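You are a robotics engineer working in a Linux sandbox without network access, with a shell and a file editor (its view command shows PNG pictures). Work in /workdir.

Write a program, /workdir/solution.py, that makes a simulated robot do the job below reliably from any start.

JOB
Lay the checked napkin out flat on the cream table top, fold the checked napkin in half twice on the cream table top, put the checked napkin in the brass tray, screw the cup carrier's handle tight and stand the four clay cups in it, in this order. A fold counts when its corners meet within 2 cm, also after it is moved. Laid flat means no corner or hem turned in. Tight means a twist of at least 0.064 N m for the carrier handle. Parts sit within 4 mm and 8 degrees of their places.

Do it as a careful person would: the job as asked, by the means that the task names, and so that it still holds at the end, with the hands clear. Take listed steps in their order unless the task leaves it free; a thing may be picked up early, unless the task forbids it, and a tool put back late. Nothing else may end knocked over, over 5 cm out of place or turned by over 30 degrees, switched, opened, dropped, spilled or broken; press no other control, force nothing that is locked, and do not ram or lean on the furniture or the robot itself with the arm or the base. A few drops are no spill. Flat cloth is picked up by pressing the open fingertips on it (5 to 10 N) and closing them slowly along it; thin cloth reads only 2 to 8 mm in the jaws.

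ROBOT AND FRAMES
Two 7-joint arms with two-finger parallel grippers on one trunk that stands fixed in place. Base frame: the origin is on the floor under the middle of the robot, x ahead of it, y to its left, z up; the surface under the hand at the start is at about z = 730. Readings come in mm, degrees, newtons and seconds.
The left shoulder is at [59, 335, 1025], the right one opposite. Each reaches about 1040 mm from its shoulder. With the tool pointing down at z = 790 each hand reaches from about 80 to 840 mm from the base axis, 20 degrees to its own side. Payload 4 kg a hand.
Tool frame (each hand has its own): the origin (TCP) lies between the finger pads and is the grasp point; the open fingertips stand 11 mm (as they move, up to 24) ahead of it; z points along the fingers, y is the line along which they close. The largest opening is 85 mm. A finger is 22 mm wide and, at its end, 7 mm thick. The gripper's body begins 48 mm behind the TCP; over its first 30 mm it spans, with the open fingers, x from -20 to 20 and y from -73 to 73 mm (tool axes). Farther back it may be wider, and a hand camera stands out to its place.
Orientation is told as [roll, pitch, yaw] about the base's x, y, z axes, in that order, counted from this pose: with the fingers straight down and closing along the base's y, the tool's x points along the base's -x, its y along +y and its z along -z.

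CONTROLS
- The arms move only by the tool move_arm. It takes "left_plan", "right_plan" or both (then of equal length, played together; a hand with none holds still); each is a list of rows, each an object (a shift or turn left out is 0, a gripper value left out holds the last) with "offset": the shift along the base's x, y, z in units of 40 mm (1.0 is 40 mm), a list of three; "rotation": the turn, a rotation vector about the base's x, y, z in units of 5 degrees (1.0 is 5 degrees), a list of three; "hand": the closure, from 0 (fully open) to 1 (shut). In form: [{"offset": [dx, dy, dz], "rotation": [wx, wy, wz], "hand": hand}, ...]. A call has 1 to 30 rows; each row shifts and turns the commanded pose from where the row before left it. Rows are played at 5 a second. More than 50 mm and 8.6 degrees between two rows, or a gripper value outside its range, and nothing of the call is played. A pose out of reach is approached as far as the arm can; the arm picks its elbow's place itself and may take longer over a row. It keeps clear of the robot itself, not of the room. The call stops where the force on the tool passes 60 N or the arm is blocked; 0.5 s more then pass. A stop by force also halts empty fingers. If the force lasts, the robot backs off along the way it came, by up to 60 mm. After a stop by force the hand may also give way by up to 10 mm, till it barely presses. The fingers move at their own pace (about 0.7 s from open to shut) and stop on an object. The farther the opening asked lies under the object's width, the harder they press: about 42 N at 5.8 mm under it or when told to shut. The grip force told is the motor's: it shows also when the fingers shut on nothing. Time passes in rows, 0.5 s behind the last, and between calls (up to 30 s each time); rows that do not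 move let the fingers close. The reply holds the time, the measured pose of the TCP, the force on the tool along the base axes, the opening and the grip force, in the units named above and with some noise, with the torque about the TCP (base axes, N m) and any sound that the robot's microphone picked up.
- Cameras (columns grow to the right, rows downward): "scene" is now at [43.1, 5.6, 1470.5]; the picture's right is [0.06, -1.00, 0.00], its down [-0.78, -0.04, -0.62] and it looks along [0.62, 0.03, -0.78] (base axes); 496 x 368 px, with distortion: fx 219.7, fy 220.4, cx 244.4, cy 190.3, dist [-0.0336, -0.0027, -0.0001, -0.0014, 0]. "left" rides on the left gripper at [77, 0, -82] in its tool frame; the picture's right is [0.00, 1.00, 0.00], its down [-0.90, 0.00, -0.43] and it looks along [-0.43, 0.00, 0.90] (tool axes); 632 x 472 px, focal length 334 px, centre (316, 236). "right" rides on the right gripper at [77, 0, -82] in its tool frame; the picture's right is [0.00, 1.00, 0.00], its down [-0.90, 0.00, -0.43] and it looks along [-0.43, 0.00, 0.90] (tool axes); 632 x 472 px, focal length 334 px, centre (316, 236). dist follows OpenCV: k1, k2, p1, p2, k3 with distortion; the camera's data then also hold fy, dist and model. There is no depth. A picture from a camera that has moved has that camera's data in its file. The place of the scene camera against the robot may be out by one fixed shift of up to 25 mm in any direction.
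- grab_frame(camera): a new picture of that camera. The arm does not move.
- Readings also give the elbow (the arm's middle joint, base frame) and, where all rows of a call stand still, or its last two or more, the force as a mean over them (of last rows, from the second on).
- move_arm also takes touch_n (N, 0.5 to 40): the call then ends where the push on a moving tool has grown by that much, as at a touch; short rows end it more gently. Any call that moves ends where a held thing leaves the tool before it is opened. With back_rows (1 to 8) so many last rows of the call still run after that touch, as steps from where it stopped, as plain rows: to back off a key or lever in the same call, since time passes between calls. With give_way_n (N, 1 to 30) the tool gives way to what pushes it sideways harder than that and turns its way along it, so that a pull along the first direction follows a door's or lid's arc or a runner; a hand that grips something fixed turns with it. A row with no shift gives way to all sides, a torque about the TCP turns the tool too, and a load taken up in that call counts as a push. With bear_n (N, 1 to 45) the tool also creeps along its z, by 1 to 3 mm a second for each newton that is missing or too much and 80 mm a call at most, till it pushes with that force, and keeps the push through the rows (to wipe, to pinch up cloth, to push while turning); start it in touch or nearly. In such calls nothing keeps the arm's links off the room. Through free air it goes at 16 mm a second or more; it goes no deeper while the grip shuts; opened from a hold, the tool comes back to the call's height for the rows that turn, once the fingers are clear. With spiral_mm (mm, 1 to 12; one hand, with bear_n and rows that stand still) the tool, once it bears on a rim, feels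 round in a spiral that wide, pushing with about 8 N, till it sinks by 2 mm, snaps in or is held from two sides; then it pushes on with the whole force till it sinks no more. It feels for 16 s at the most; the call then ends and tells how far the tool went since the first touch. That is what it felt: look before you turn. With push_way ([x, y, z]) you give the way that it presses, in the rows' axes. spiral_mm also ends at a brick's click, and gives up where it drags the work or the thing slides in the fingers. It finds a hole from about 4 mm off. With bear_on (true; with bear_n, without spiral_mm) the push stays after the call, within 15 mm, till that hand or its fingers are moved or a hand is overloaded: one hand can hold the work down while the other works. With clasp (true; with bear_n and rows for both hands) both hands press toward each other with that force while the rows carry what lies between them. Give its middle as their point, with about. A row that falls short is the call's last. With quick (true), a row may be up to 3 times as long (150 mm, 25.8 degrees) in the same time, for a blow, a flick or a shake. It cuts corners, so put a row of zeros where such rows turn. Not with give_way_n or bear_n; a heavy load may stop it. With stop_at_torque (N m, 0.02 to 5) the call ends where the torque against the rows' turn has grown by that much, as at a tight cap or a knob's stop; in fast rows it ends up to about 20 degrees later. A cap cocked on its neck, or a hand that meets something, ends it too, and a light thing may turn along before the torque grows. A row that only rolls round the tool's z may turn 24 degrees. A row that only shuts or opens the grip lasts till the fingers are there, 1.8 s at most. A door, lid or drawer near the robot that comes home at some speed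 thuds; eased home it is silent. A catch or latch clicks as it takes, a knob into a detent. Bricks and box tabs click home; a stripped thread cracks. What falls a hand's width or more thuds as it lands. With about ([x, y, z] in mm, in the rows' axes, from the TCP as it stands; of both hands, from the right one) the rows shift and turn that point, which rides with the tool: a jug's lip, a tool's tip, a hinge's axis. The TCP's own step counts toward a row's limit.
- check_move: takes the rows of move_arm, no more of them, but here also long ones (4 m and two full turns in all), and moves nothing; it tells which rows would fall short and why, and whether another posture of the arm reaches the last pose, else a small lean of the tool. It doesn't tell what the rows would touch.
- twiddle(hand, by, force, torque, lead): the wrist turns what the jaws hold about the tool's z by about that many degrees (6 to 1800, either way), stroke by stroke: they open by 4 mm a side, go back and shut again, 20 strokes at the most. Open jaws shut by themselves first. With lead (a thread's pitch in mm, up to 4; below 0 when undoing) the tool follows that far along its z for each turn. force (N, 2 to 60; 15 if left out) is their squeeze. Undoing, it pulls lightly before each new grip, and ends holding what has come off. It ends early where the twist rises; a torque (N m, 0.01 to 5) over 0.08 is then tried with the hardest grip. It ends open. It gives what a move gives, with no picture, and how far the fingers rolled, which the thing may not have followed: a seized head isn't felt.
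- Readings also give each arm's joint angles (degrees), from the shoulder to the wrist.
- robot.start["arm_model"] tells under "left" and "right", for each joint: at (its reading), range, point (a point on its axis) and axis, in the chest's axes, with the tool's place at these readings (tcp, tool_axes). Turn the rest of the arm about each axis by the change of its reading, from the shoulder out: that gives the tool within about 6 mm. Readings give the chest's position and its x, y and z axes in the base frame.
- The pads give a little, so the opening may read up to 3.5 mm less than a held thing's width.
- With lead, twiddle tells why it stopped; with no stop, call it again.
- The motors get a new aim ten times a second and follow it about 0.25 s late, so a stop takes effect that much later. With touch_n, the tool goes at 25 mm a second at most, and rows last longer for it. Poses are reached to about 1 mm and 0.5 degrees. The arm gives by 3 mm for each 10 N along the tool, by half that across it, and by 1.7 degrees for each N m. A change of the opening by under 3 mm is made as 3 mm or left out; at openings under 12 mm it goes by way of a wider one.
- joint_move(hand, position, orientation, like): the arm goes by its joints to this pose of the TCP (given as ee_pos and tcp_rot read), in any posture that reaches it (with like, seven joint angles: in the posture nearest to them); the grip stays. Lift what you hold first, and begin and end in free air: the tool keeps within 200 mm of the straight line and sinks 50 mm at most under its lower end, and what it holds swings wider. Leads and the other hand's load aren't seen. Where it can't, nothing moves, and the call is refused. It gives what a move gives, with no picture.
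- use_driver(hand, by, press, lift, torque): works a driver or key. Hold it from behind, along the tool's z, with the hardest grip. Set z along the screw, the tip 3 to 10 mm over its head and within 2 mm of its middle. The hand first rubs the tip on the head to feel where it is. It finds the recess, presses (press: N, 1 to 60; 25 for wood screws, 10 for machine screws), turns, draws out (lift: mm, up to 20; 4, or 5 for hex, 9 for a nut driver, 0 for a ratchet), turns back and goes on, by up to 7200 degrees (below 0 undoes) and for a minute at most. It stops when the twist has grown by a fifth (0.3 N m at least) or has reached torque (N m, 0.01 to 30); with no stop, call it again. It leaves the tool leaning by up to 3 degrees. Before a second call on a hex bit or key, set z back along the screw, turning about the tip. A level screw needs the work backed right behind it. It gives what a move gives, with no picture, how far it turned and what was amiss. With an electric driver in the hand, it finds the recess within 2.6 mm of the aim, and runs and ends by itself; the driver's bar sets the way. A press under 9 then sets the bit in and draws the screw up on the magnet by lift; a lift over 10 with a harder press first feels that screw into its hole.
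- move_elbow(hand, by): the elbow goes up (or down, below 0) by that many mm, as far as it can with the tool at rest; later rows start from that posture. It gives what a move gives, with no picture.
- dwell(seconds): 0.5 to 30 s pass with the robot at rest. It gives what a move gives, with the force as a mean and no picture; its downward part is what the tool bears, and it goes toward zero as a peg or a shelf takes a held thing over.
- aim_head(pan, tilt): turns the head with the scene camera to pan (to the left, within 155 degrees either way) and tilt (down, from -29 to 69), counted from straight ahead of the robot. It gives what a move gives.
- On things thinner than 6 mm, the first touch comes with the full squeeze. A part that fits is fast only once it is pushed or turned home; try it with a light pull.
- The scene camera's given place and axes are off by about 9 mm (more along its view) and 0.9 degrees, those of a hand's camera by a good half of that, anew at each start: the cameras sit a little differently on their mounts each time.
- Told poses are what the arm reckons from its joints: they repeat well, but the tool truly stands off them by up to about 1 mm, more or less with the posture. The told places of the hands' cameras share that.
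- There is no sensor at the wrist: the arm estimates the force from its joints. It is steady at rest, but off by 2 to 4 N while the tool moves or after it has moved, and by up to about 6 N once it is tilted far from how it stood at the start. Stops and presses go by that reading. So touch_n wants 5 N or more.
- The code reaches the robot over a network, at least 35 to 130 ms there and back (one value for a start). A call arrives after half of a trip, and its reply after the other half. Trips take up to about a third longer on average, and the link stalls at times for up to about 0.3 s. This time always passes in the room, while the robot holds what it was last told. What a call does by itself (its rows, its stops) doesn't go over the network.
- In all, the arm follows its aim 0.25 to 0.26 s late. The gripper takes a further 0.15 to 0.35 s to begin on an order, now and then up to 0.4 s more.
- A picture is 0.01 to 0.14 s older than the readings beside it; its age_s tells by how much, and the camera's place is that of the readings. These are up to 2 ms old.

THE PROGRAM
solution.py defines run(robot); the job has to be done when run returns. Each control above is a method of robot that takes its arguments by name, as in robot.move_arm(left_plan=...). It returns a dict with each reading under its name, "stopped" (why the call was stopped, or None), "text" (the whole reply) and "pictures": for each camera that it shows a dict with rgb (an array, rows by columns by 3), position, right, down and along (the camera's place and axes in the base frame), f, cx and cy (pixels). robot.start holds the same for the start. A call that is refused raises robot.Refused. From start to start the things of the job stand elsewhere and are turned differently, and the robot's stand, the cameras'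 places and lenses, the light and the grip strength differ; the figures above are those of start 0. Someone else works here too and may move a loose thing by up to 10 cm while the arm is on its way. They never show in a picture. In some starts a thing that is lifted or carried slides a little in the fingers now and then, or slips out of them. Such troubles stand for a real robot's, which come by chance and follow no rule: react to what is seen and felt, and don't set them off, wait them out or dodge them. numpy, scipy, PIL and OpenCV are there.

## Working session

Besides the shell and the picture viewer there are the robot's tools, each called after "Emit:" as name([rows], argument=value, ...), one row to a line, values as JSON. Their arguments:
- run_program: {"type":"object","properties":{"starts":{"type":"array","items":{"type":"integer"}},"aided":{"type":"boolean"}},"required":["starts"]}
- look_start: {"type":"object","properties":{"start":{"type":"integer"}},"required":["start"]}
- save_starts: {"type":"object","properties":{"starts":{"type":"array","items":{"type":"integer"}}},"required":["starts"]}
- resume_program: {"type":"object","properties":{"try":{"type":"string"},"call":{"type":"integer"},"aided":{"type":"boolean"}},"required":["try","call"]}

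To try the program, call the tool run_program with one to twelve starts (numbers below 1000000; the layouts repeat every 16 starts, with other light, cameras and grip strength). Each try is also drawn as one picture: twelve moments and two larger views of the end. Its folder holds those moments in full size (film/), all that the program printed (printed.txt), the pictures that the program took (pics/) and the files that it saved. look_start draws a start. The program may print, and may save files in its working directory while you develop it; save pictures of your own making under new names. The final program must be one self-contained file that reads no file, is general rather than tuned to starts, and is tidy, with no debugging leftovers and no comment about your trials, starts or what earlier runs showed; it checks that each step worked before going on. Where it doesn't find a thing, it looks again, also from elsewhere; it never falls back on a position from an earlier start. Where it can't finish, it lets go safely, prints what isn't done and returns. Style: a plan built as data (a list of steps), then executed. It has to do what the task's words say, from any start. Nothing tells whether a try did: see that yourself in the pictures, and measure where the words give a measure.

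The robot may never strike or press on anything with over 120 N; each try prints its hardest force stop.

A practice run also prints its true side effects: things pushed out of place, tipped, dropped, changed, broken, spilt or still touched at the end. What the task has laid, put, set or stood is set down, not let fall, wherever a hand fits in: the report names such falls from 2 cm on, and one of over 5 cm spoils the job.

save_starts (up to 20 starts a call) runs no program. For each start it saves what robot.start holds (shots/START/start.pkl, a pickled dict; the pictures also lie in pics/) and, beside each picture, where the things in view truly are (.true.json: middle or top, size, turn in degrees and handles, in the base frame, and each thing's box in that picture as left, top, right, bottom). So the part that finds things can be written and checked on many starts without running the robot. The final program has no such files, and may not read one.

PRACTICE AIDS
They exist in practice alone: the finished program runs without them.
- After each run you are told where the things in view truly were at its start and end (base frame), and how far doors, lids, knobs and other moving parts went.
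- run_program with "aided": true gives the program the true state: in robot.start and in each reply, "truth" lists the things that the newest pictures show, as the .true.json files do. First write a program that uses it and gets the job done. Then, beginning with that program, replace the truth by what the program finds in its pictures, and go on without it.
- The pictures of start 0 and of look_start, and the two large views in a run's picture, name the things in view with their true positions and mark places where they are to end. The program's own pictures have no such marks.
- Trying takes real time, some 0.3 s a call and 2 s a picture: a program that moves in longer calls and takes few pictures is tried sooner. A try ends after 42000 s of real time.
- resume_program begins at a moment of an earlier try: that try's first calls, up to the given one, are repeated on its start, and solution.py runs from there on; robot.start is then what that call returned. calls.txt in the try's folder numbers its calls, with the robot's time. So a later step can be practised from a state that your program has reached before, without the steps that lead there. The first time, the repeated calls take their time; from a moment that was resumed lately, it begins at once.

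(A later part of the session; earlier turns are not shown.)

```bash
cd /workdir; cat src/cloth.py
```

```text
from cell import *

# --- The napkin ---
CORNER_DEPTH, CORNER_OPENING, HEM_SPAN, WIDEST_SPAN = 17.0, 30.0, 295.0, 335.0
PINCH_FORCE, SMOOTH_FORCE, LEAST_CLOTH = 7.0, 4.0, 0.5
FOLD_ALLOWANCES = (2.0, 3.0)    # the trailing half comes out longer, so it is taken shorter
AWAY, TOWARD = 1, -1
# Ways to lay a hem: where it ends (x from the table's middle), and the path as (mm before the end, height, speed).
HEM_LAYS = {AWAY: (35, [(380, 350, 240), (380, 170, 200), (120, 60, 200), (0, 5, 140)]),
            TOWARD: (-277, [(430, 350, 240), (430, 325, 100), (260, 250, 200), (60, 60, 200), (0, 4, 120)])}


@dataclass(frozen=True)
class Hold:
    """Two hands on one cloth: how far apart they are, and their yaws counted from the line right to left."""
    span: float
    yaws: tuple

    def poses(self, middle, line=90.0, width=None):
        return {side: reachable(side, Pose(middle + sign * self.span / 2 * heading(line), line + yaw, width=width))
                for side, sign, yaw in zip((LEFT, RIGHT), (1, -1), self.yaws)}

    def path(self, end, lead, points, line=90.0):
        return [Leg(self.poses(end - back * lead + height * UP, line), speed) for back, height, speed in points]


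def lane(cell):
    """The y of the napkin's middle at which it keeps clear of what stands on the left."""
    limits = [cell.table[1] - 115, cell.handle[1] - 255, cell.carrier[0][1] - 310] + [cup[1] - 230 for cup in cell.cups]
    return max(min(limits), cell.table[1] - 220)


def see_napkin(cell, near=None, height=490):
    """Finds the napkin, at first looking from that high over the point or over the napkin's lane."""
    def whole(look):
        napkin = find_napkin(look, cell.table, near[2] + 2)
        return napkin if napkin and napkin.whole else None

    near = at_height([cell.table[0] - 100, lane(cell)], TABLE_Z) if near is None else near
    cell.napkin = cell.search("the napkin", whole, RIGHT, near, height, {LEFT: cell.resting(LEFT)})
    return cell.napkin


def pinch(cell, poses, height=3.0, way=None):
    """Pinches the napkin with these hands, if it still lies where it was seen last. With a way,
    each hand first checks by its own camera where the stripes across that way are."""
    def over(mm):
        return {side: pose.but(tip=at_height(pose.tip, TABLE_Z + mm)) for side, pose in poses.items()}

    rig, before = cell.rig, cell.last_look
    cell.travel({side: reachable(side, pose) for side, pose in over(60).items()})
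    for side, inward in ((RIGHT, 1),) if way is None else ((RIGHT, 1), (LEFT, -1)):
        look, pose = cell.look(side), over(1)[side]
        if has_moved("red", before, look, pose.tip):
            raise Trouble("the napkin has been moved")
        if way is not None:
            spot = pose.tip + 8 * inward * np.cross(UP, way)
            shift = wrap(to_stripe(look, spot, way) - to_stripe(before, spot, way), STRIPE_PERIOD)
            poses = {**poses, side: pose.shifted(np.clip(shift, -4, 4) * way)}
            print("   shift", side, round(shift, 1))
    rig.reach(Leg(over(height), speed=140))
    rig.call("move_arm", bear_n=PINCH_FORCE, **{f"{side}_plan": [{}, {}, {"hand": 1.0}, {}] for side in poses})
    if not holds(rig):
        raise Trouble("the napkin is not in both hands")


def holds(rig):
    return min(rig.width(LEFT), rig.width(RIGHT)) > LEAST_CLOTH


def corner_grips(cell, side, corner, turn):
    """The best pose to pinch the corner if the hand is to turn by that much afterwards, and its worth."""
    best = (-np.inf, None)
    for flip, slant, lean in product((0, 180), (0, 25, -25), (0, 12, -12, 24, -24)):
        yaw = azimuth(corner.inward) + flip + slant
        try:
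            pose = reachable(side, Pose(corner.tip + CORNER_DEPTH * corner.inward, yaw, lean * heading(yaw), CORNER_OPENING),
                             heading(yaw))
        except Trouble:
            continue
        roll = (yaw - arm_azimuth(side, pose)) % 360
        turned = roll + turn
        room = min(cell.clearance(pose, CORNER_OPENING), 12)
        worth = (room - 12) / 6 - abs(slant) / 100 - abs(lean) / 100 - abs(turned - 180) / 600
        if room > 2 and min(roll, 360 - roll) > 15 and 30 < turned < 330 and worth > best[0]:
            best = (worth, pose)
    return best


def choose_corners(cell, napkin, last_lead, missed):
    """The poses to pinch the two corners that look most like the ends of a hem, and the way to lay that hem."""
    choices = []
    for pair in combinations(napkin.corners(), 2):
        left, right = sorted(pair, key=lambda corner: -corner.tip[1])
        outward = (left.tip + right.tip) / 2 - napkin.middle
        lead = AWAY if outward @ np.cross(left.tip - right.tip, UP) > 0 else TOWARD
        worth = pair_score(left, right) + (0.7 * (lead != last_lead) if napkin.spread < 0.85 else 0.5 * (lead == AWAY))
        worth -= 0.6 * sum(apart(corner.tip, spot) < 30 for corner in pair for spot in missed)
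        if apart(left.tip, right.tip) > 170:
            choices.append((worth, left, right, lead))
    best = (-np.inf, None, None)
    for worth, left, right, lead in sorted(choices, key=lambda choice: -choice[0]):
        if worth > best[0]:
            turn = 90 - azimuth(left.tip - right.tip)
            grips = {side: corner_grips(cell, side, corner, turn) for side, corner in ((LEFT, left), (RIGHT, right))}
            worth += sum(grip[0] for grip in grips.values())
            if worth > best[0]:
                best = (worth, {side: grip[1] for side, grip in grips.items()}, lead)
    if best[1] is None:
        raise Trouble("no two corners of the napkin can be taken")
    return best[1:]


def lay_hem(cell, poses, lead):
    """Lifts the pinched corners, draws the cloth taut between them and lays it down behind them."""
    rig = cell.rig
    between = poses[LEFT].tip - poses[RIGHT].tip
    hold = Hold(np.linalg.norm(between) - 15, tuple(poses[side].yaw - azimuth(between) for side in (LEFT, RIGHT)))
    x, points = HEM_LAYS[lead]
    end = at_height([cell.table[0] + x, lane(cell)], TABLE_Z)
    lifted = at_height([cell.table[0] - 170, lane(cell)], TABLE_Z + 340)
    middle = poses[RIGHT].tip + between / 2
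    rig.reach(Leg(hold.poses(middle + [-20, -25, 150], azimuth(between)), speed=200), Leg(hold.poses(lifted)))
    if hold.span < HEM_SPAN - 15:
        rig.move(Leg(replace(hold, span=WIDEST_SPAN).poses(lifted), speed=25), touch_n=5)
        hold = replace(hold, span=apart(rig.pose(LEFT).tip, rig.pose(RIGHT).tip) - 8)
    if abs(hold.span - HEM_SPAN) < 15:
        hold = replace(hold, span=HEM_SPAN)
    if not holds(rig):
        raise Trouble("the napkin has slipped out of a hand")
    rig.reach(*hold.path(end, lead * heading(0), points))
    rig.call("move_arm", bear_n=SMOOTH_FORCE, **{
        f"{side}_plan": [{}, {}, {"offset": [0, sign * 7 / 40, 0], "hand": closure(CORNER_OPENING)}, {}, {}]
        for side, sign in ((LEFT, 1), (RIGHT, -1))})
    rig.reach(Leg({side: rig.pose(side).shifted(50 * UP) for side in (LEFT, RIGHT)}))


def is_flat(napkin):
    return (napkin.spread > 0.935 and side_lengths(napkin.quadrangle()).min() > NAPKIN_SIDE - 17
            and napkin.blunt().max() < 9)


def put_down(cell):
    """Lets go of whatever part of the napkin is still held, low over the table."""
    rig = cell.rig
    for side in (LEFT, RIGHT):
        if LEAST_CLOTH < rig.width(side) < 12 and rig.pose(side).tip[2] > TABLE_Z + 30:
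            other = RIGHT if side == LEFT else LEFT
            spot = at_height([cell.table[0], lane(cell) + (100 if side == LEFT else -60)], TABLE_Z + 10)
            rig.move(Leg({other: rig.pose(other).but(width=30)}))
            rig.move(Leg({other: cell.resting(other), side: reachable(side, Pose(spot + [-250, 0, 250], 180))}),
                     Leg({side: reachable(side, Pose(spot, 180))}, speed=180))
    rig.move(Leg({side: rig.pose(side).but(width=32) for side in (LEFT, RIGHT)}, rows=4))


def lay_flat(cell, lays=8):
    """Lays one hem after the other till the napkin is flat."""
    lead, missed = TOWARD, []
    napkin = see_napkin(cell)
    for _ in range(lays):
        if is_flat(napkin):
            return
        poses, way = choose_corners(cell, napkin, lead, missed)
        try:
            pinch(cell, poses)
            lay_hem(cell, poses, way)
            lead, missed = way, []
        except Trouble as trouble:
            print(f"Taking the napkin again: {trouble}.")
            missed += [pose.tip for side, pose in poses.items() if cell.rig.width(side) <= LEAST_CLOTH]
            put_down(cell)
        napkin = see_napkin(cell)
    if not is_flat(napkin):
        raise Trouble("the napkin does not lie flat")


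def drape(cell, hold, end, lead, line, hang, drag, nudge):
    """Lifts the pinched line of the cloth till both sides hang, and lays it at the end with them trailing."""
    rig = cell.rig
    left, right = rig.pose(LEFT).tip, rig.pose(RIGHT).tip
    rig.reach(Leg(hold.poses(at_height((left + right) / 2, TABLE_Z + 160), azimuth(left - right)), speed=200))
    if not holds(rig):
        raise Trouble("the napkin has slipped out of a hand")
    points = [(hang + drag, hang + 30, 240), (hang + drag, hang, 100), (0.75 * hang, 0.72 * hang, 200), (45, 30, 200), (0, 7, 110)]
    rig.reach(*hold.path(end, lead, points, line), Leg(hold.poses(end + 7 * UP, line, 22), rows=2),
              Leg(hold.poses(end + 7 * UP, line), rows=2), *hold.path(end, lead, [(-nudge, 8, 50), (-nudge - 3, 60, 240)], line))


def pinch_across(cell, left, right, yaws, opening, height=3.0):
    """Pinches the napkin at two points, with the jaws closing across the line between them."""
    hold, line = Hold(apart(left, right), yaws), azimuth(left - right)
    pinch(cell, hold.poses((left + right) / 2, line, opening), height, heading(line - 90))
    return hold


def check_fold(napkin, length, width):
    sides = side_lengths(napkin.box())[:2]
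    if np.abs(sides - [length, width]).max() > 20:
        raise Trouble(f"the folded napkin measures {sides[0]:.0f} by {sides[1]:.0f} mm")


def fold_first(cell):
    """Lifts the middle line, turns it to point ahead and lays the doubled napkin toward the left."""
    left, right = (cloth_middle(cell.last_look, cell.napkin.quadrangle(), inset) for inset in (17, -17))
    across = unit(left - right)
    ahead = FOLD_ALLOWANCES[0] * np.cross(across, UP)
    hold = pinch_across(cell, left + 8 * across + ahead, right - 8 * across + ahead, (180, 180), 32)
    end = at_height([cell.table[0] - 123, lane(cell) + 105], TABLE_Z)
    drape(cell, hold, end, heading(90), 0, 165, 70, 18)
    check_fold(see_napkin(cell, end - [0, 83, 0]), NAPKIN_SIDE, NAPKIN_SIDE / 2)


def fold_second(cell):
    """Lifts the strip's middle and lays it down away from the robot."""
    corners = cell.napkin.quadrangle()
    along = unit(corners[2] - corners[3])
    across = np.cross(UP, along)
    left = cloth_middle(cell.last_look, corners, 17) + 5 * across - FOLD_ALLOWANCES[1] * along
    width = (corners[2:] - corners[:2]).mean(0) @ across
    hold = pinch_across(cell, left, left - (width - 24) * across, (180, 0), 38)
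    end = at_height([cell.table[0] - 60, lane(cell) + 70], TABLE_Z)
    drape(cell, hold, end, heading(0), 90, 165, 70, 18)
    check_fold(see_napkin(cell, end - [83, 0, 0], 340), NAPKIN_SIDE / 2, NAPKIN_SIDE / 2)


def fetch_tray(cell):
    """Draws the tray up to where both hands reach over it."""
    slide_tray(cell, cell.tray[0], lambda tray: (at_height([630, lane(cell) - 165], TABLE_Z), 0.0))


def put_in_tray(cell):
    """Carries the folded napkin by its crease."""
    _, right, left, _ = see_napkin(cell, cell.napkin.middle, 340).quadrangle()
    across = unit(left - right)
    inside = 21 * np.cross(UP, across)
    hold = pinch_across(cell, left - 12 * across + inside, right + 12 * across + inside, (180, 0), 36, 6)
    middle, yaw = cell.tray
    drape(cell, hold, middle + 62 * heading(yaw) + TRAY_FLOOR * UP, heading(yaw), yaw + 90, 155, 90, 10)
    check_fold(see_napkin(cell, middle + TRAY_FLOOR * UP, 340), NAPKIN_SIDE / 2, NAPKIN_SIDE / 2)
```

```bash
cd /workdir; cat src/find.py
```

```text
from sight import *

# --- The things of the job (mm) ---
TABLE_Z, TABLE_HALF = 730.0, np.array([320.0, 480.0])
NAPKIN_SIDE = 334.0
STRIPE_PERIOD, STRIPE_OFF_MIDDLE = 29.8, 4.25   # the middle stripe misses the napkin's middle
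TRAY_SIDE, TRAY_RIM, TRAY_FLOOR = 245.0, 22.0, 4.0
CARRIER_HALF, CARRIER_TOP, HOLE_OUT, HOLE_RADIUS = 80.0, 32.0, 60.7, 23.4
CUP_RADIUS, CUP_FOOT_RADIUS, CUP_HEIGHT, CUP_SEAT = 28.5, 19.0, 64.0, 9.0
HANDLE_HEIGHT, HANDLE_RADIUS, KNOB_MIDDLE, STEM_RADIUS, FOOT_HEIGHT = 127.0, 13.5, 112.0, 3.3, 13.5

# Outlines from the foot up, as (height, radius).
CUP_SHAPE = np.array([(0, CUP_FOOT_RADIUS), (CUP_HEIGHT, CUP_RADIUS)])
HANDLE_SHAPE = np.array([(0, 12.3), (FOOT_HEIGHT, 12.3), (FOOT_HEIGHT + 1, STEM_RADIUS), (94, STEM_RADIUS),
                         (99, HANDLE_RADIUS), (HANDLE_HEIGHT, HANDLE_RADIUS)])


class Look(View):
    """A hand camera's view with its colours told apart, relative to the table's own colour."""

    def __init__(self, picture, mount, pose, width, table_tint=None):
        super().__init__(picture, mount)
        hand = np.zeros(self.rgb.shape[:2], np.uint8)
        for block in hand_corners(pose, width)[:7]:
            cv2.fillConvexPoly(hand, cv2.convexHull(self.project(block).astype(np.int32)), 1)
        self.seen = np.float32(cv2.dilate(hand, disc(3)) == 0)
        logs = np.log(cv2.GaussianBlur(self.rgb, (0, 0), 0.7) + 4)
        self.green = np.ascontiguousarray(logs[..., 1])
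        tint = logs[..., :2] - logs[..., 1:]
        if table_tint is None:
            pale = (np.abs(tint).max(2) < 0.5) & (self.green > np.percentile(self.green, 60)) & (self.seen > 0)
            table_tint = np.median(tint[:len(pale) // 2][pale[:len(pale) // 2]], axis=0)
        self.table_tint = table_tint
        reddish, yellowish = (tint - table_tint).transpose(2, 0, 1)
        self.tinted = np.float32(np.abs(reddish) + np.abs(yellowish))
        self.pale = self.green - self.tinted
        lit = logs[..., 0] > np.percentile(logs[..., 0][self.tinted <= max(self.tinted.min(), 0.15)], 70) - 1.0
        self.red = np.float32(reddish - yellowish) * lit * self.seen
        self.brass = np.float32(yellowish - reddish > 0.3) * self.seen
        self.brown = np.float32((reddish > 0.2) & (self.red < 0.7)) * self.seen * (1 - self.brass)


def disc(radius):
    return cv2.getStructuringElement(cv2.MORPH_ELLIPSE, (2 * radius + 1,) * 2)


def circle(count):
    return np.array([heading(angle) for angle in np.arange(count) * 360 / count])


class Ground:
    """A level plane round a point, as a map of 1 mm squares: columns along x, rows along y."""

    def __init__(self, centre, reach, z):
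        self.origin = np.round(centre[:2]) - reach
        x, y = np.meshgrid(*(np.arange(2 * r) for r in np.broadcast_to(reach, 2)))
        self.points = np.dstack([x + self.origin[0], y + self.origin[1], np.full(x.shape, z)])

    def draw(self, look, image):
        return sample(image, look.project(self.points), 0)

    def place(self, column_row):
        return at_height(np.asarray(column_row) + self.origin, TABLE_Z)

    def before_leaflet(self, table):
        """Leaves out the leaflet, which has pictures of the very things."""
        return (self.points[..., 0] < table[0] + 125) | (self.points[..., 1] < table[1] - 20)

    def within(self, table, margin=0.0):
        return (np.abs(self.points[..., :2] - table[:2]) < TABLE_HALF + margin).all(2)


def largest_outline(mask):
    outlines = cv2.findContours(np.uint8(mask), cv2.RETR_EXTERNAL, cv2.CHAIN_APPROX_NONE)[0]
    return max(outlines, key=cv2.contourArea)[:, 0] if outlines else None


def edge_score(look, image, points, higher, contrast, worst=-1):
    """How well outlines (..., points, 3) lie on edges, up to 1; hidden points count 0."""
    rise = sample(image, look.project(points + higher)) - sample(image, look.project(points - higher))
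    return (np.clip(np.nan_to_num(rise) / contrast, worst, 1) * sample(look.seen, look.project(points), 0)).mean(-1)


def fit_place(look, image, outline, guess, contrast):
    """Fits a thing's place; outline(place) gives its edge points and the way to their brighter side."""
    def pixels(place):
        points, higher, along = outline(place)
        return edge_pixels(look, points, along, higher)

    image = np.where(look.seen > 0, image, np.float32("nan"))
    return fit_edges(image, pixels, guess, np.full(len(guess), 5.0), contrast, (4, 2))


def find_table(look):
    """The table's middle, from its near right corner."""
    ground = Ground(look.position, 420, TABLE_Z)
    tinted, light, seen, brass = (ground.draw(look, image) for image in (look.tinted, look.green, look.seen, look.brass))
    cream = (tinted < 0.25) & (light > np.percentile(look.green, 80) - 0.7)
    shares = []
    for axis, length in ((1, 320), (0, 160)):
        def inside(image, mm=4):
            return np.roll(image, -mm, axis)

        step = np.maximum((inside(tinted, -4) - inside(tinted)) / 0.12, (inside(light) - inside(light, -4)) / 0.4)
        edge = np.clip(step, 0, 1) * inside(cream) * inside(cream, 9) * inside(seen * (1 - brass), -4)
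        shares.append(cv2.blur(np.float32(edge), (5, length) if axis else (length, 5),
                               anchor=(2, 0) if axis else (0, 2), borderType=cv2.BORDER_CONSTANT))
    score = shares[0] * shares[1]
    row, column = np.unravel_index(score.argmax(), score.shape)
    return ground.place(np.array([column, row]) + TABLE_HALF) if score.max() > 0.3 else None


def find_tray(look, table):
    """The tray's middle and yaw."""
    ground = Ground(table, TABLE_HALF.astype(int) + 25, TABLE_Z + TRAY_RIM)
    brass = np.uint8(ground.draw(look, look.brass) > 0.5)
    outline = largest_outline(cv2.morphologyEx(cv2.morphologyEx(brass, cv2.MORPH_CLOSE, disc(3)),
                                               cv2.MORPH_OPEN, disc(2)))
    if outline is None:
        return None
    middle, sides, yaw = cv2.minAreaRect(outline)
    if np.abs(np.array(sides) - TRAY_SIDE).max() > 9:
        return None
    return ground.place(middle), wrap(yaw, 90)


def carrier_outline(place):
    """Edges of the carrier's top plate; the plate is lighter than its holes, the table lighter still."""
    rim = circle(20)
    out = circle(4)
    side = np.cross(UP, out)
    steps = np.linspace(-60, 60, 10)[:, None, None]
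    points = np.vstack([(HOLE_OUT * circle(8)[1::2, None] + HOLE_RADIUS * rim).reshape(-1, 3),
                        (CARRIER_HALF * out + steps * side).reshape(-1, 3)])
    higher = np.vstack([np.tile(rim, (4, 1)), np.tile(out, (len(steps), 1))])
    turn = Rotation.from_euler("z", place[2], degrees=True)
    higher = turn.apply(higher)
    return turn.apply(points) + at_height(place, TABLE_Z + CARRIER_TOP), higher, np.cross(UP, higher)


def find_carrier(look, table):
    """The carrier's middle and yaw."""
    ground = Ground(table, TABLE_HALF.astype(int) + 25, TABLE_Z + CARRIER_TOP)
    brown = ground.draw(look, look.brown) * (ground.points[..., 0] < table[0] + 110)
    filled = cv2.blur(np.float32(brown), (130, 130))
    if filled.max() < 0.7:
        return None
    spots = ground.points[::3, ::3][filled[::3, ::3] > filled.max() - 0.1] * [1, 1, 0]
    best = (-1, None)
    for yaw in range(-45, 45, 3):
        points, higher, _ = carrier_outline([0, 0, yaw])
        scores = edge_score(look, look.green, spots[:, None] + points, 4 * higher, 0.4)
        best = max(best, (scores.max(), [*spots[scores.argmax(), :2], yaw]))
    place, share = fit_place(look, look.green, carrier_outline, best[1], 0.12)
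    return (at_height(place, TABLE_Z), place[2]) if share > 0.3 else None


def follow_carrier(look, carrier):
    """The carrier's middle and yaw, if it still stands about there."""
    place, share = fit_place(look, look.green, carrier_outline, [*carrier[0][:2], carrier[1]], 0.12)
    return (at_height(place, TABLE_Z), place[2]) if share > 0.25 and apart(place, carrier[0]) < 8 else None


def cup_score(look, feet, step=2.2, contrast=0.5):
    """How well upright cups with their feet at these points (..., 3) fit the picture: the rim's
    inner edge on the camera's side, its outer edge on the far side."""
    feet = np.asarray(feet, float)[..., None, :]
    away = (feet - look.position) * [1, 1, 0] + 1e-6
    away = away / np.linalg.norm(away, axis=-1, keepdims=True)
    rim = circle(32)
    ways = rim[:, :1] * away + rim[:, 1:2] * np.cross(UP, away)
    radii = np.where(rim[:, :1] > -0.1, CUP_RADIUS - 0.6, CUP_RADIUS - 3.3)
    return edge_score(look, look.pale, feet + CUP_HEIGHT * UP + radii * ways, step * ways, contrast, 0)


def hole_filled(look, hole):
    """Whether a cup stands in that hole of the carrier; None if the picture does not tell."""
    ways = circle(24)
    empty = edge_score(look, look.green, at_height(hole, TABLE_Z + CARRIER_TOP) + HOLE_RADIUS * ways, 2.2 * ways, 0.4, 0)
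    filled = cup_score(look, hole + np.mgrid[-3:4, -3:4, :1].reshape(3, -1).T).max()
    return bool(filled > empty) if max(filled, empty) > 0.6 and abs(filled - empty) > 0.12 else None


def follow_cup(look, foot):
    """The foot of the upright cup, if it stands about there."""
    spots = foot + np.mgrid[-8:8.1:0.5, -8:8.1:0.5, :1].reshape(3, -1).T
    scores = cup_score(look, spots, 1.2, 2.5)
    found = spots[scores >= 0.97 * scores.max()].mean(0)
    return found if cup_score(look, found) > 0.5 and apart(found, foot) < 7 else None


def find_cups(look, table, lift=0.0):
    """The feet of the upright cups that stand that high over the table, the clearest first."""
    ground = Ground(table, TABLE_HALF.astype(int), TABLE_Z + lift + CUP_HEIGHT)
    brown = ground.draw(look, look.brown) * ground.before_leaflet(table)
    spots = ground.points[::2, ::2][cv2.blur(np.float32(brown), (37, 37))[::2, ::2] > 0.85] - CUP_HEIGHT * UP
    scores = cup_score(look, spots) if len(spots) else np.zeros(1)
    cups = []
    while scores.max() > 0.8:
        spot = spots[scores.argmax()]
        scores[np.linalg.norm(spots - spot, axis=1) < 50] = -1
        cups.append(follow_cup(look, spot))
    return [cup for cup in cups if cup is not None]


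def handle_outline(look, foot):
    """Edges of the upright handle's brass foot and stem, and of its knob."""
    away = unit(at_height(foot - look.position, 0))
    across = np.cross(UP, away)
    arc = circle(24)
    arc = arc[(arc[:, 0] > -0.3) & (np.abs(arc[:, 1]) > 0.4)]
    ways = arc[:, :1] * away + arc[:, 1:2] * across
    radii = np.r_[np.full(5, STEM_RADIUS), np.full(4, HANDLE_RADIUS - 0.5)][:, None]
    heights = np.r_[np.linspace(25, 60, 5), np.linspace(105, 118, 4)][:, None]
    points = [12.3 * ways + FOOT_HEIGHT * UP] + [sign * radii * across + heights * UP for sign in (1, -1)]
    higher = [ways] + [np.tile(sign * across, (len(radii), 1)) for sign in (1, -1)]
    along = [np.cross(UP, ways), np.tile(UP, (2 * len(radii), 1))]
    return foot + np.vstack(points), np.vstack(higher), np.vstack(along)


def find_handle(look, table):
    """The foot of the handle that stands loose on the table."""
    ground = Ground(table, TABLE_HALF.astype(int), TABLE_Z + FOOT_HEIGHT / 2)
    brass = np.float32(ground.draw(look, look.brass))
    scores = cv2.blur(brass, (15, 15)) - 2 * cv2.blur(brass, (61, 61))
    spots = ground.points[scores > 0.25] * [1, 1, 0] + TABLE_Z * UP
    if not len(spots):
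        return None
    foot = spots[:, None] + 9 * circle(12) + FOOT_HEIGHT / 2 * UP
    knob = spots[:, None] + 9 * circle(12) + KNOB_MIDDLE * UP
    stem = spots[:, None] + np.linspace(20, 90, 12)[:, None] * UP
    scores = (sample(look.brass, look.project(foot), 0) + sample(look.brown, look.project(knob), 0)
              + sample(np.maximum(look.brass, look.brown), look.project(stem), 0)).mean(1)
    if scores.max() < 2.2:
        return None
    guess = spots[scores > scores.max() - 0.1].mean(0)[:2]
    place, share = fit_place(look, -look.tinted, lambda p: handle_outline(look, at_height(p, TABLE_Z)), guess, 0.15)
    return at_height(place, TABLE_Z) if share > 0.4 else None


def shows_foot(look, foot):
    """Whether the handle's brass foot is at that point."""
    return sample(look.brass, look.project(foot + 9 * circle(24) + FOOT_HEIGHT * UP), 0).mean() > 0.4


def find_lying(look, table, shape, known):
    """The middle of a thing of that shape that lies on its side, and the azimuth from its foot to its top.
    `known` holds the points of each thing that is not meant."""
    free = look.seen.copy()
    for points in known:
        cv2.fillConvexPoly(free, cv2.convexHull(look.project(points).astype(np.int32)), 0)
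    ground = Ground(table, TABLE_HALF.astype(int), TABLE_Z + shape[[0, -1], 1].mean())
    coloured = np.float32(ground.draw(look, (2 * np.maximum(look.brown, look.brass) - 1) * free) * ground.before_leaflet(table))
    outline = np.vstack([shape, shape[::-1] * [1, -1]]) - [shape[-1, 0] / 2, 0]

    def best_match(image, yaws):
        matches = []
        for yaw in yaws:
            corners = np.int32(outline @ [heading(yaw)[:2], heading(yaw + 90)[:2]] * 16 + 80 * 16)
            inside = cv2.fillPoly(np.zeros((161, 161), np.float32), [corners], 1, shift=4)
            around = cv2.dilate(inside, disc(7)) - inside
            scores = cv2.filter2D(image, -1, (inside / inside.sum() - around / around.sum()) / 2, borderType=cv2.BORDER_CONSTANT)
            matches.append((scores.max(), np.unravel_index(scores.argmax(), scores.shape)[::-1], yaw))
        return max(matches)

    _, (column, row), yaw = best_match(coloured, range(0, 360, 10))
    left, top = max(column - 90, 0), max(row - 90, 0)
    score, (column, row), yaw = best_match(coloured[top:row + 90, left:column + 90], range(yaw - 8, yaw + 9))
    return (ground.place([left + column, top + row]), yaw) if score > 0.45 else None


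@dataclass
class Corner:
    tip: np.ndarray
    inward: np.ndarray
    angle: float
    square: float       # 1 where the weave runs along the edges of a right angle, -1 across them


class Napkin:
    """The napkin's outline as seen from above."""

    def __init__(self, ground, red, outline):
        self.mask = cv2.fillPoly(np.zeros(red.shape, np.uint8), [outline], 1)
        self.ground = ground
        self.spread = cv2.contourArea(outline) / NAPKIN_SIDE ** 2
        self.middle = ground.place(np.argwhere(self.mask).mean(0)[::-1])
        self.outline = self.even_steps(outline + ground.origin)
        slope = cv2.Sobel(red, cv2.CV_32F, 1, 0) + 1j * cv2.Sobel(red, cv2.CV_32F, 0, 1)
        self.weave = slope ** 4 / (np.abs(slope) ** 2 + 1e-6) * cv2.erode(self.mask, disc(4))

    @staticmethod
    def even_steps(outline):
        """The outline in steps of 1 mm, anticlockwise."""
        if cv2.contourArea(np.float32(outline), oriented=True) < 0:
            outline = outline[::-1]
        loop = gaussian_filter1d(outline.astype(float), 1.5, axis=0, mode="wrap")
        loop = np.vstack([loop, loop[:1]])
        way = np.r_[0, np.cumsum(np.linalg.norm(np.diff(loop, axis=0), axis=1))]
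        steps = np.arange(int(way[-1]))
        return np.c_[np.interp(steps, way, loop[:, 0]), np.interp(steps, way, loop[:, 1]), np.full(len(steps), TABLE_Z)]

    def corners(self):
        """Where the outline sticks out."""
        def along(mm):
            return np.roll(self.outline, -mm, axis=0)

        ahead, back = along(22) - self.outline, along(-22) - self.outline
        angles = np.degrees(np.arctan2(np.cross(ahead, back)[:, 2], (ahead * back).sum(1))) % 360
        corners = []
        for i in np.flatnonzero((angles == minimum_filter1d(angles, 37, mode="wrap")) & (angles < 140)):
            ahead, back = (unit(along(26 * way)[i] - along(5 * way)[i]) for way in (1, -1))
            inward = unit(ahead + back)
            near = np.linalg.norm(self.ground.points - self.outline[i] - 24 * inward, axis=2) < 26
            weave = self.weave[near].sum() / (np.abs(self.weave[near]).sum() + 1e-6)
            square = -np.real(weave * np.exp(-4j * np.radians(azimuth(inward))))
            corners.append(Corner(self.outline[i] - inward, inward, np.degrees(np.arccos(ahead @ back)), square))
        return corners

    def quadrangle(self):
        """The four points where straight lines through the outline's sides meet, anticlockwise."""
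        box = self.box()
        lines = []
        for start, end in zip(box, np.roll(box, -1, axis=0)):
            along = unit(end - start)
            share = (self.outline - start) @ along / apart(start, end)
            depth = (self.outline - start) @ np.cross(UP, along)
            side = self.outline[(np.abs(share - 0.5) < 0.42) & (depth < 50)]
            if len(side) < 20:
                return box
            x, y, *point = cv2.fitLine(np.float32(side[:, :2]), cv2.DIST_HUBER, 0, 0.01, 0.01).ravel()
            lines.append([-y, x, np.dot([-y, x], point)])
        pairs = np.stack([np.roll(lines, 1, axis=0), lines], axis=1)
        return np.array([at_height(np.linalg.solve(pair[:, :2], pair[:, 2]), TABLE_Z) for pair in pairs])

    def box(self):
        """The smallest rectangle round the outline, anticlockwise from the near right corner."""
        middle, sides, yaw = cv2.minAreaRect(np.float32(self.outline[:, :2]))
        if abs(wrap(yaw, 180)) > 45:
            sides = sides[::-1]
        return rectangle(at_height(middle, TABLE_Z), wrap(yaw, 90), *sides)

    def blunt(self):
        """How far the outline stays away from each corner of its quadrangle."""
        return np.linalg.norm(self.quadrangle()[:, None] - self.outline, axis=2).min(1)


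def rectangle(middle, yaw, length, width):
    """Its corners, anticlockwise from the near right one."""
    signs = np.array([[-1, -1], [1, -1], [1, 1], [-1, 1]])
    return middle + signs @ [length / 2 * heading(yaw), width / 2 * heading(yaw + 90)]


def side_lengths(corners):
    return np.linalg.norm(corners - np.roll(corners, -1, axis=0), axis=1)


def to_stripe(look, point, way):
    """How far it is from the point, along the way, to the middle of the nearest white stripe."""
    steps = np.arange(-30, 30) + 0.5
    band = point + 2 * UP + steps[:, None] * way + steps[18:42, None, None] * np.cross(UP, way)
    pixels = look.project(band)
    seen = sample(look.seen, pixels, 0)
    profile = sample(look.red, pixels, 0).sum(0) / (seen.sum(0) + 1e-3)
    wave = (profile.mean() - profile) @ np.exp(2j * np.pi * steps / STRIPE_PERIOD)
    return float(np.angle(wave) * STRIPE_PERIOD / (2 * np.pi))


def cloth_middle(look, corners, inset):
    """Where the cloth is halved between its near and far edge, that far inside its left edge
    (or its right one, below 0). Counting by the stripes leaves wrinkles out of account."""
    near_right, far_right, far_left, near_left = corners
    margins = 0.0
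    for share in (0.55, 0.7, 0.85):
        near, far = near_right + share * (near_left - near_right), far_right + share * (far_left - far_right)
        way = unit(far - near)
        margins += to_stripe(look, far - 48 * way, -way) - to_stripe(look, near + 48 * way, way)
    near, far = (near_left, far_left) if inset > 0 else (near_right, far_right)
    way, beyond = unit(far - near), np.sign(margins) * STRIPE_OFF_MIDDLE
    middle = (near + far) / 2 - inset * np.cross(UP, way)
    return middle + (to_stripe(look, middle - beyond * way, way)) * way


def has_moved(colour, before, now, place):
    """Whether, near the place, one look shows that colour where the other shows the bare table."""
    ground = Ground(place, 130, place[2])
    there = [ground.draw(look, getattr(look, colour)) > 0.7 for look in (before, now)]
    bare = [cv2.erode(np.uint8(ground.draw(look, look.seen * (look.tinted < 0.2)) > 0.5), disc(11)) for look in (before, now)]
    return (there[0] * bare[1]).sum() + (there[1] * bare[0]).sum() > 250


def find_napkin(look, table, z=TABLE_Z + 1):
    """The napkin, if all of it is in the picture."""
    ground = Ground(table, TABLE_HALF.astype(int) + 30, z)
    red = ground.draw(look, look.red)
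    checks = cv2.morphologyEx(np.uint8((red > 0.6) & ground.within(table, 5)), cv2.MORPH_OPEN, disc(1))
    stripes = np.uint8((red > 0.13) & (ground.draw(look, look.tinted) < 0.5)) & cv2.dilate(checks, disc(11))
    stripes = cv2.morphologyEx(stripes, cv2.MORPH_OPEN, disc(2))
    outline = largest_outline(cv2.morphologyEx(checks | stripes, cv2.MORPH_CLOSE, disc(8)))
    if outline is None or cv2.contourArea(outline) < 0.05 * NAPKIN_SIDE ** 2:
        return None
    napkin = Napkin(ground, red, outline)
    napkin.whole = not (cv2.dilate(napkin.mask, disc(4)) & (ground.draw(look, look.seen) < 0.5)).any()
    return napkin


def pair_score(first, second):
    """How much two corners of the outline look like the two ends of one hem."""
    length, way = apart(first.tip, second.tip), unit(second.tip - first.tip)
    score = 3 * min(length / NAPKIN_SIDE, 1) - max(length - NAPKIN_SIDE - 12, 0) / 15
    slants = [wrap(azimuth(first.inward) - azimuth(way)), wrap(azimuth(-way) - azimuth(second.inward))]
    side = np.sign(sum(slants))
    for corner, slant in zip((first, second), slants):
        score += 0.5 * corner.square - max(corner.angle - 95, 0) / 30 - max(75 - corner.angle, 0) / 100
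        score -= min(abs(side * slant - corner.angle / 2) / 30, 1.5)
    return score
```

```bash
cd /workdir; cat src/sight.py; cat src/devrun.py src/devcar.py src/exp2.py tools/plancheck.py /tmp/l7.py tools/naps.py tools/shots.py; cat solution.py
```

```text
import cv2
import numpy as np
from scipy.ndimage import gaussian_filter1d, minimum_filter1d
from scipy.optimize import least_squares
from scipy.spatial.transform import Rotation

from motion import *

# --- Cameras ---


class View:
    """A picture with its camera; `mount` corrects the told place (shift and turn, camera axes)."""

    def __init__(self, picture, mount=np.zeros(6)):
        self.picture = picture
        self.rgb = np.asarray(picture["rgb"], np.float32)
        told = np.array([picture["right"], picture["down"], picture["along"]], float).T
        told = Rotation.from_matrix(told).as_matrix()
        self.position = np.array(picture["position"], float) + told @ mount[:3]
        self.axes = told @ Rotation.from_rotvec(mount[3:], degrees=True).as_matrix()
        self.focal = np.array([picture["f"], picture.get("fy", picture["f"])])
        self.centre = np.array([picture["cx"], picture["cy"]]) - 0.5
        self.lens = picture.get("dist")

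    def project(self, points):
        local = (np.asarray(points, float) - self.position) @ self.axes
        flat = local[..., :2] / np.maximum(local[..., 2:], 1e-3)
        if self.lens is not None:
            spread = np.minimum((flat ** 2).sum(-1, keepdims=True), 4)
            flat = flat * (1 + self.lens[0] * spread + self.lens[1] * spread ** 2)
        return flat * self.focal + self.centre


def sample(image, pixels, outside=np.nan):
    """The image's values at the pixels (..., 2)."""
    grid = np.asarray(pixels, np.float32).reshape(-1, pixels.shape[-2], 2)
    values = cv2.remap(image, grid, None, cv2.INTER_LINEAR, borderValue=(outside,) * 4)
    return values.reshape(pixels.shape[:-1] + image.shape[2:])


def edge_steps(image, pixels, normals, reach):
    """How far along each normal the image rises most steeply, and how steeply."""
    steps = np.arange(-reach - 1, reach + 1.1, 0.5)
    profile = sample(image, pixels[:, None] + steps[:, None] * normals[:, None])
    rise = np.nan_to_num(profile[:, 4:] - profile[:, :-4])
    best = np.clip(rise.argmax(1), 1, rise.shape[1] - 2)
    before, peak, after = (rise[np.arange(len(best)), best + k] for k in (-1, 0, 1))
    fine = np.clip((after - before) / np.maximum(4 * peak - 2 * before - 2 * after, 1e-6), -1, 1)
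    return steps[2:-2][best] + 0.5 * fine, peak


def fit_edges(image, outline, guess, spread, contrast, reaches=(6, 3, 2)):
    """Fits parameters so that the outline lies on the image's edges. outline(parameters) gives
    the pixels and their normals toward the higher side; spread is how far each parameter may
    stray. Returns the parameters and the share of the outline that lies on an edge."""
    fitted = np.array(guess, float)
    for reach in reaches:
        pixels, normals = outline(fitted)
        steps, rises = edge_steps(image, pixels, normals, reach)
        weights = np.clip(rises / contrast, 0, 1) ** 2
        found = pixels + steps[:, None] * normals

        def misses(parameters):
            return ((outline(parameters)[0] - found) * normals).sum(1)

        fitted = least_squares(lambda p: np.r_[weights * misses(p), (p - guess) / spread * 0.3],
                               fitted, loss="cauchy", f_scale=reach / 4, x_scale=spread, max_nfev=12).x
    return fitted, float(np.mean((np.abs(misses(fitted)) < 1.2) & (weights > 0.5)))


def edge_pixels(view, points, along, higher):
    """Pixels of edge points, and their normals toward the side that `higher` points to."""
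    pixels = view.project(points)
    tangents = view.project(points + along) - pixels
    normals = tangents[:, ::-1] * [1, -1] / np.linalg.norm(tangents, axis=1, keepdims=True)
    sides = np.sign(((view.project(points + higher) - pixels) * normals).sum(1, keepdims=True))
    return pixels, normals * sides


def open_finger_edges():
    """Points on the edges of the fully opened fingers (tool axes), with the edges' directions
    and the directions toward their brighter sides."""
    edges = [((10.9, 43.8, -22), (10.9, 43.8, 5), (0, 1, 0), 12),
             ((10.9, 49.1, -22), (10.9, 49.1, 2), (0, -1, 0), 12),
             ((10.9, 44.8, -25.8), (10.9, 48.1, -25.8), (0, 0, 1), 6),
             ((-10.85, 42.5, -16), (-10.85, 42.5, 6), (-1, 0, 0), 12),
             ((6, 42.5, 11.45), (-6, 42.5, 11.45), (0, 0, 1), 8),
             ((8, 42.5, -25.7), (-8, 42.5, -25.7), (0, 0, 1), 8)]
    rows = [np.array([point, unit(np.subtract(end, start)), brighter]) * [1, finger, 1]
            for finger in (1, -1) for start, end, brighter, count in edges
            for point in np.linspace(start, end, count)]
    return np.array(rows).transpose(1, 0, 2)


def brightness(view):
    return np.log(cv2.GaussianBlur(view.rgb.mean(2), (0, 0), 0.8) + 8)


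def find_mount(picture, pose):
    """How a hand camera truly sits, from where it sees its open fingers; None if unsure."""
    points, along, brighter = open_finger_edges() @ pose.axes().T
    points += pose.tcp()
    view = View(picture)
    image = brightness(view)
    normals = 3 * edge_pixels(view, points, along, brighter)[1]
    shifts = np.mgrid[-14:15, -14:15, -24:25:2].reshape(3, -1).T
    pixels = view.project(points - (shifts @ view.axes.T)[:, None])
    rises = np.nan_to_num(sample(image, pixels + normals) - sample(image, pixels - normals))
    guess = np.r_[shifts[np.clip(rises, -0.25, 0.25).sum(1).argmax()], 0, 0, 0]
    mount, share = fit_edges(image, lambda m: edge_pixels(View(picture, m), points, along, brighter),
                             guess, np.array([3, 3, 6, 0.4, 0.4, 0.4]), 0.15, (5, 3, 2))
    return mount if share > 0.75 else None
"""Development wrapper: runs steps with logging; keeps the cell's state for resumed tries."""
import sys, traceback, copy, glob
from dev2 import *
import find, cell as cellmod, cloth
from cloth import *
def r0(a): return np.round(np.array(a,float)).astype(int).tolist()
def log(*a): print(*[str(x).replace(', ',',') for x in a],flush=True)
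def wrapf(mod,name,after=None,before=None):
    f=getattr(mod,name)
    def g(*a,**k):
        if before: before(*a,**k)
        try: r=f(*a,**k)
        except Trouble:
            if after and getattr(after,'always',0): after(None,*a,**k)
            raise
        if after: after(r,*a,**k)
        return r
    setattr(mod,name,g)
def save(c):
    st={k:v for k,v in c.__dict__.items() if k not in('rig',)}
    pickle.dump({k:v for k,v in st.items() if k not in('last_look','napkin')},open('state.pkl','wb')); pickle.dump((c.mounts,c.rig.truth),open('mounts.pkl','wb'))
    os.makedirs('states',exist_ok=True); pickle.dump({k:v for k,v in st.items() if k not in('last_look','napkin')},open(f'states/{c.rig.n:03d}.pkl','wb'))
def nap_after(n,c,*a,**k):
    d=c.rig; t=d.truth.get('checked napkin',[None])[0]; save(c)
    log(f"[{d.n}] t={d.reading['time_s']:.0f} rt={time.time()-d.t0:.0f} nap {n.spread:.2f} sides{r0(side_lengths(n.quadrangle()))} blunt{r0(n.blunt())}",
        f"box{r0(side_lengths(n.box())[:2])}",t and f"| {t['lies_open']} {r0(np.array(t['own_corners'])-c.table)} gaps{sorted(r0([np.linalg.norm(np.subtract(a,b)) for a,b in combinations(t['own_corners'],2)]))}")
def pinch_after(r,c,poses,*a,**k):
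    d=c.rig; log('   pinch',*[f"{s[0]}{r0(p.tip[:2]-c.table[:2])} y{p.yaw%360:.0f} l{np.linalg.norm(p.lean):.0f} w{d.width(s)} f{d.reading[s+'_grasp_force']:.0f}" for s,p in poses.items()])
pinch_after.always=1
wrapf(cloth,'see_napkin',nap_after); wrapf(cloth,'pinch',pinch_after)
def lay_after(r,c,poses,lead): log('   laid',lead,'span',round(apart(c.rig.pose(LEFT).tip,c.rig.pose(RIGHT).tip)-14))
wrapf(cloth,'lay_hem',lay_after)
def start(robot,state=None):
    c=Cell(DevRig(robot))
    if state: c.__dict__.update(pickle.load(open('/workdir/runs/'+state,'rb')))
    return c
def steps(c,*fs):
    for f in fs:
        try: f(c)
        except Trouble as e: log('TROUBLE in',f.__name__,e); return False
        except Exception: traceback.print_exc(file=sys.stdout); return False
        save(c); log(f"[{c.rig.n}] t={c.rig.reading['time_s']:.0f} rt={time.time()-c.rig.t0:.0f} done {f.__name__}")
    return True
from devrun import *
import carrier
from carrier import *
def tr(c,name): return [(r0(np.array(t['centre'])-c.table),round(t['yaw']),t['tilt']) for t in c.rig.truth.get(name,[])]
def hand(c): p=c.rig.pose(LEFT); return f"L{r0(p.tip-c.table)} y{p.yaw:.0f} l{np.dot(p.lean,heading(p.yaw)):.0f} w{c.rig.width(LEFT)} er{c.wall()-c.rig.reading['left_elbow'][1]:.0f}"
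def take_after(r,c,grip,foot,*a):
    t=[t for n in('cup carrier','carrier handle','clay tea cup') for t in c.rig.truth.get(n,[])]; t=min(t,key=lambda t:apart(t['centre'],foot))
    log(f'  [{c.rig.n}] take',t['name'][-6:],hand(c),r and f"err{np.round((r.tip-grip.depth*r.axes()[:,2]-t['centre'])[:2],1).tolist()}")
take_after.always=1
wrapf(carrier,'take',take_after)
def lower_after(r,c,pose):
    k=c.rig.thing('cup carrier'); log(f'  [{c.rig.n}] lower {r:.1f}',hand(c),f"carr err{np.round((c.carrier[0]-k['centre'])[:2],1).tolist()} {wrap(c.carrier[1]-k['yaw'],90):.1f}")
wrapf(carrier,'lower',lower_after)
def car_after(r,c): save(c); log(f'  [{c.rig.n}] carrier',r,tr(c,'cup carrier'),'h',tr(c,'carrier handle'))
wrapf(carrier,'see_carrier',car_after)
def cups_after(r,c): save(c); log(f'  [{c.rig.n}] cups',len(c.cups),'loose',len(loose_cups(c)),'lying',r is not None and r0(r-c.table),*([] if len(c.cups)==4 else [tr(c,'clay tea cup')]))
wrapf(carrier,'twist_borne',lambda r,c:log(f'  twist {r:.2f}',c.rig.tw))
cups_after.always=1
wrapf(carrier,'see_cups',cups_after)
def plan_after(r,c,shape,h,m,yaw): log('  righting',r0(m-c.table),yaw,[f'{r0(p.tip-c.table)} y{p.yaw%360:.0f} l{np.dot(p.lean,heading(p.yaw)):.0f}' for p in r[1:]])
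wrapf(carrier,'plan_righting',plan_after)
def up_after(r,c,*a): c.rig.pic(LEFT); log(f'  [{c.rig.n}] stood',r is not None and r0(r-c.table),tr(c,'clay tea cup' if len(a[0])==2 else 'carrier handle'))
up_after.always=1
wrapf(carrier,'stand_up',up_after)
def mask_napkin(c):
    k=c.rig.corners(); m=k.mean(0); pts=np.linspace(m+1.25*(k-m),m+1.25*(np.roll(k,1,0)-m),20).reshape(-1,3)+8*UP; old=Cell.things
    Cell.things=lambda s,but=None: old(s,but)+[pts]
def retry(c,*fs):
    for f in fs:
        for k in range(3):
            if steps(c,f): break
        else: return
from devrun import *
def runno(): return int(os.getcwd().split('/')[-1].split('_')[0])
def phase(c,tag,cam='scene',lead=0):
    d=c.rig; d.pic(cam); l,r=d.pose(LEFT).tip,d.pose(RIGHT).tip; m=at_height((l+r)/2,730)
    k=d.corners(); g=sorted(r0([np.linalg.norm(a-b) for a,b in combinations(k,2)]))
    log(f"  [{d.n}] rt{time.time()-d.t0:.0f} {tag} z{l[2]-730:.0f} w{d.width(LEFT)}/{d.width(RIGHT)}",r0(k-m),g[-1] if g[-1]<100 else '')
def strip_points(c,allow=3,inl=12,inr=12):
    corners=c.napkin.quadrangle(); along=unit(corners[2]-corners[3]); across=np.cross(UP,along)
    left=cloth_middle(c.last_look,corners,17)+(17-inl)*across-allow*along
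    width=(corners[2:]-corners[:2]).mean(0)@across
    return left,left-(width-inl-inr)*across
def do_pinch(c,poses,force=7,height=3,rows=None):
    over=lambda mm:{s:p.but(tip=at_height(p.tip,730+mm)) for s,p in poses.items()}
    c.travel(over(60)); c.rig.reach(Leg(over(height),speed=140))
    c.rig.call('move_arm',bear_n=force,**{f'{s}_plan':rows or [{},{},{'hand':1.},{}] for s in poses})
# offline: can every layout's handle and cups be planned?
import sys,json,time; sys.path.insert(0,'/workdir/src')
from carrier import *
def r0(a): return np.round(np.array(a,float)).astype(int).tolist()
for s in range(16):
    T={}
    for t in json.load(open(f'/workdir/shots/{s}/pics/000_scene.true.json'))['things']: T.setdefault(t['name'],[]).append(t)
    if not all(k in T for k in('cup carrier','carrier handle','clay tea cup','cream table top')): print(s,'missing',list(T)); continue
    c=Cell(None); c.table=at_height(T['cream table top'][0]['top'],730); c.tray=(c.at(-80,-320),0.); k=T['cup carrier'][0]
    c.carrier=(at_height(k['centre'],730),k['yaw']); c.handle=at_height(T['carrier handle'][0]['centre'],730); c.cups=[at_height(t['centre'],730) for t in T['clay tea cup']]
    def d(g,p,but): return f"y{p.yaw:.0f}/{c.clearance(p,g.opening,but):.0f}/e{elbow_room(c,posture(LEFT,p)):.0f}"
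    def show(g,r): return f"l{np.dot(r[2].lean,heading(r[2].yaw)):.0f} {d(g,r[2],r[0])}>{d(g,r[3],r[0])}"
    o=f"{s} T{r0(c.table[:2])}"; t0=time.time()
    try:
        sh=min(c.wall()-WALL_ROOM+4-c.carrier[0][1],0)*heading(90)
        if sh[1]<=-8: o+=f" stud{sh[1]:.0f} "+show(BY_STUD,plan_transfer(c,BY_STUD,[c.carrier[0]],[c.carrier[0]+sh])); c.carrier=(c.carrier[0]+sh,c.carrier[1])
        o+=' H '+show(BY_KNOB,plan_transfer(c,BY_KNOB,[c.handle],[c.carrier[0]+37*UP])); c.handle=c.carrier[0]+37*UP
        e=holes(c)
        while any(u[2]<731 for u in c.cups):
            r=plan_transfer(c,BY_RIM,[u for u in c.cups if u[2]<731],e); o+=' | '+show(BY_RIM,r)
            c.cups=[u for u in c.cups if u is not r[0]]+[r[1]]; e=[h for h in e if h is not r[1]]
    except Trouble as x: o+=f' TROUBLE {x}'
    print(o,f'{time.time()-t0:.0f}s')
import sys,json; sys.path.insert(0,'/workdir/src')
from carrier import *
T={}
for t in json.load(open(f'/workdir/shots/7/pics/000_scene.true.json'))['things']: T.setdefault(t['name'],[]).append(t)
c=Cell(None); c.table=at_height(T['cream table top'][0]['top'],730); c.tray=(c.at(-80,-320),0.); k=T['cup carrier'][0]
c.carrier=(at_height(k['centre'],730),k['yaw']); c.cups=[at_height(t['centre'],730) for t in T['clay tea cup']]; c.handle=c.carrier[0]+37*UP
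print(c.carrier,c.cups)
for h in holes(c)+c.cups:
    print(np.round(h),[(l,round(r[0]),r[1] and r[1].yaw) for l in(0,6,12,18,24,-6,-12,-18) for r in [best_yaw(c,BY_RIM,h,l,h if h[2]<731 else None)]])
h=min(holes(c),key=lambda h:h[0]-h[1])
for l in (0,12,-12):
  print(l,[(y,round(c.clearance(BY_RIM.pose(h,y,l),72)),posture(LEFT,BY_RIM.pose(h,y,l)) and np.round(posture(LEFT,BY_RIM.pose(h,y,l)))[[0,1,3,5,6]].tolist()) for y in range(0,360,30)])
import sys; sys.path.insert(0,'/workdir/tools')
from napview import *
import re
# usage: naps.py cols scale run[:n,n] ...
cols,k=int(sys.argv[1]),float(sys.argv[2]); ims=[]
for a in sys.argv[3:]:
    run,_,ns=a.partition(':'); st=pickle.load(open(f'/workdir/runs/{run}/state.pkl','rb'))
    ns=[int(n) for n in ns.split(',')] if ns else [int(m) for m in re.findall(r'^\[(\d+)\].* nap ',open(f'/workdir/runs/{run}/printed.txt').read(),re.M)]
    for n in ns:
        l,T=look(run,n,st['tints']['right']); ims.append(draw(l,st['table'],T,k,(200,210),f'{run[-6:]} {n}'))
sheet(ims,cols)
import sys,glob,pickle,cv2,numpy as np
# usage: shots.py cols width [crop=x0,y0,x1,y1] run:n,n ...
cols,w=int(sys.argv[1]),int(sys.argv[2]); ims=[]; crop=None
for a in sys.argv[3:]:
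    if a.startswith('crop='): crop=[int(v) for v in a[5:].split(',')]; continue
    run,_,ns=a.partition(':'); run=glob.glob(f'/workdir/runs/{run}*')[0]
    for f in ([glob.glob(f'{run}/shots/{int(n):03d}_*')[0] for n in ns.split(',')] if ns else sorted(glob.glob(run+'/shots/*'))):
        im=pickle.load(open(f,'rb'))['pic']['rgb'][...,::-1]
        if crop: im=im[crop[1]:crop[3],crop[0]:crop[2]]
        h=int(w*im.shape[0]/im.shape[1]) if not ims else ims[0].shape[0]
        im=cv2.resize((255*(im/255)**.8).astype('u1'),(w,h),interpolation=cv2.INTER_CUBIC if w>im.shape[1] else cv2.INTER_AREA)
        cv2.putText(im,run.split('/')[-1][:3]+' '+f.split('/')[-1][:-4],(4,14),0,.45,(0,255,255),1); ims.append(im)
while len(ims)%cols: ims.append(ims[0]*0)
cv2.imwrite('/workdir/viz/a.png',np.vstack([np.hstack(ims[i:i+cols]) for i in range(0,len(ims),cols)]))
import sys; sys.path.insert(0,'/workdir/src')
from devcar import *
def run(robot):
    c=start(robot,'035_start119/states/044.pkl'); c.rig.call('move_arm',left_plan=[{'hand':0.}])
    c.rig.pic('scene'); mask_napkin(c); retry(c,carrier.stand_cups)
    log('min elbow room',round(c.wall()-c.rig.maxelbow))
```

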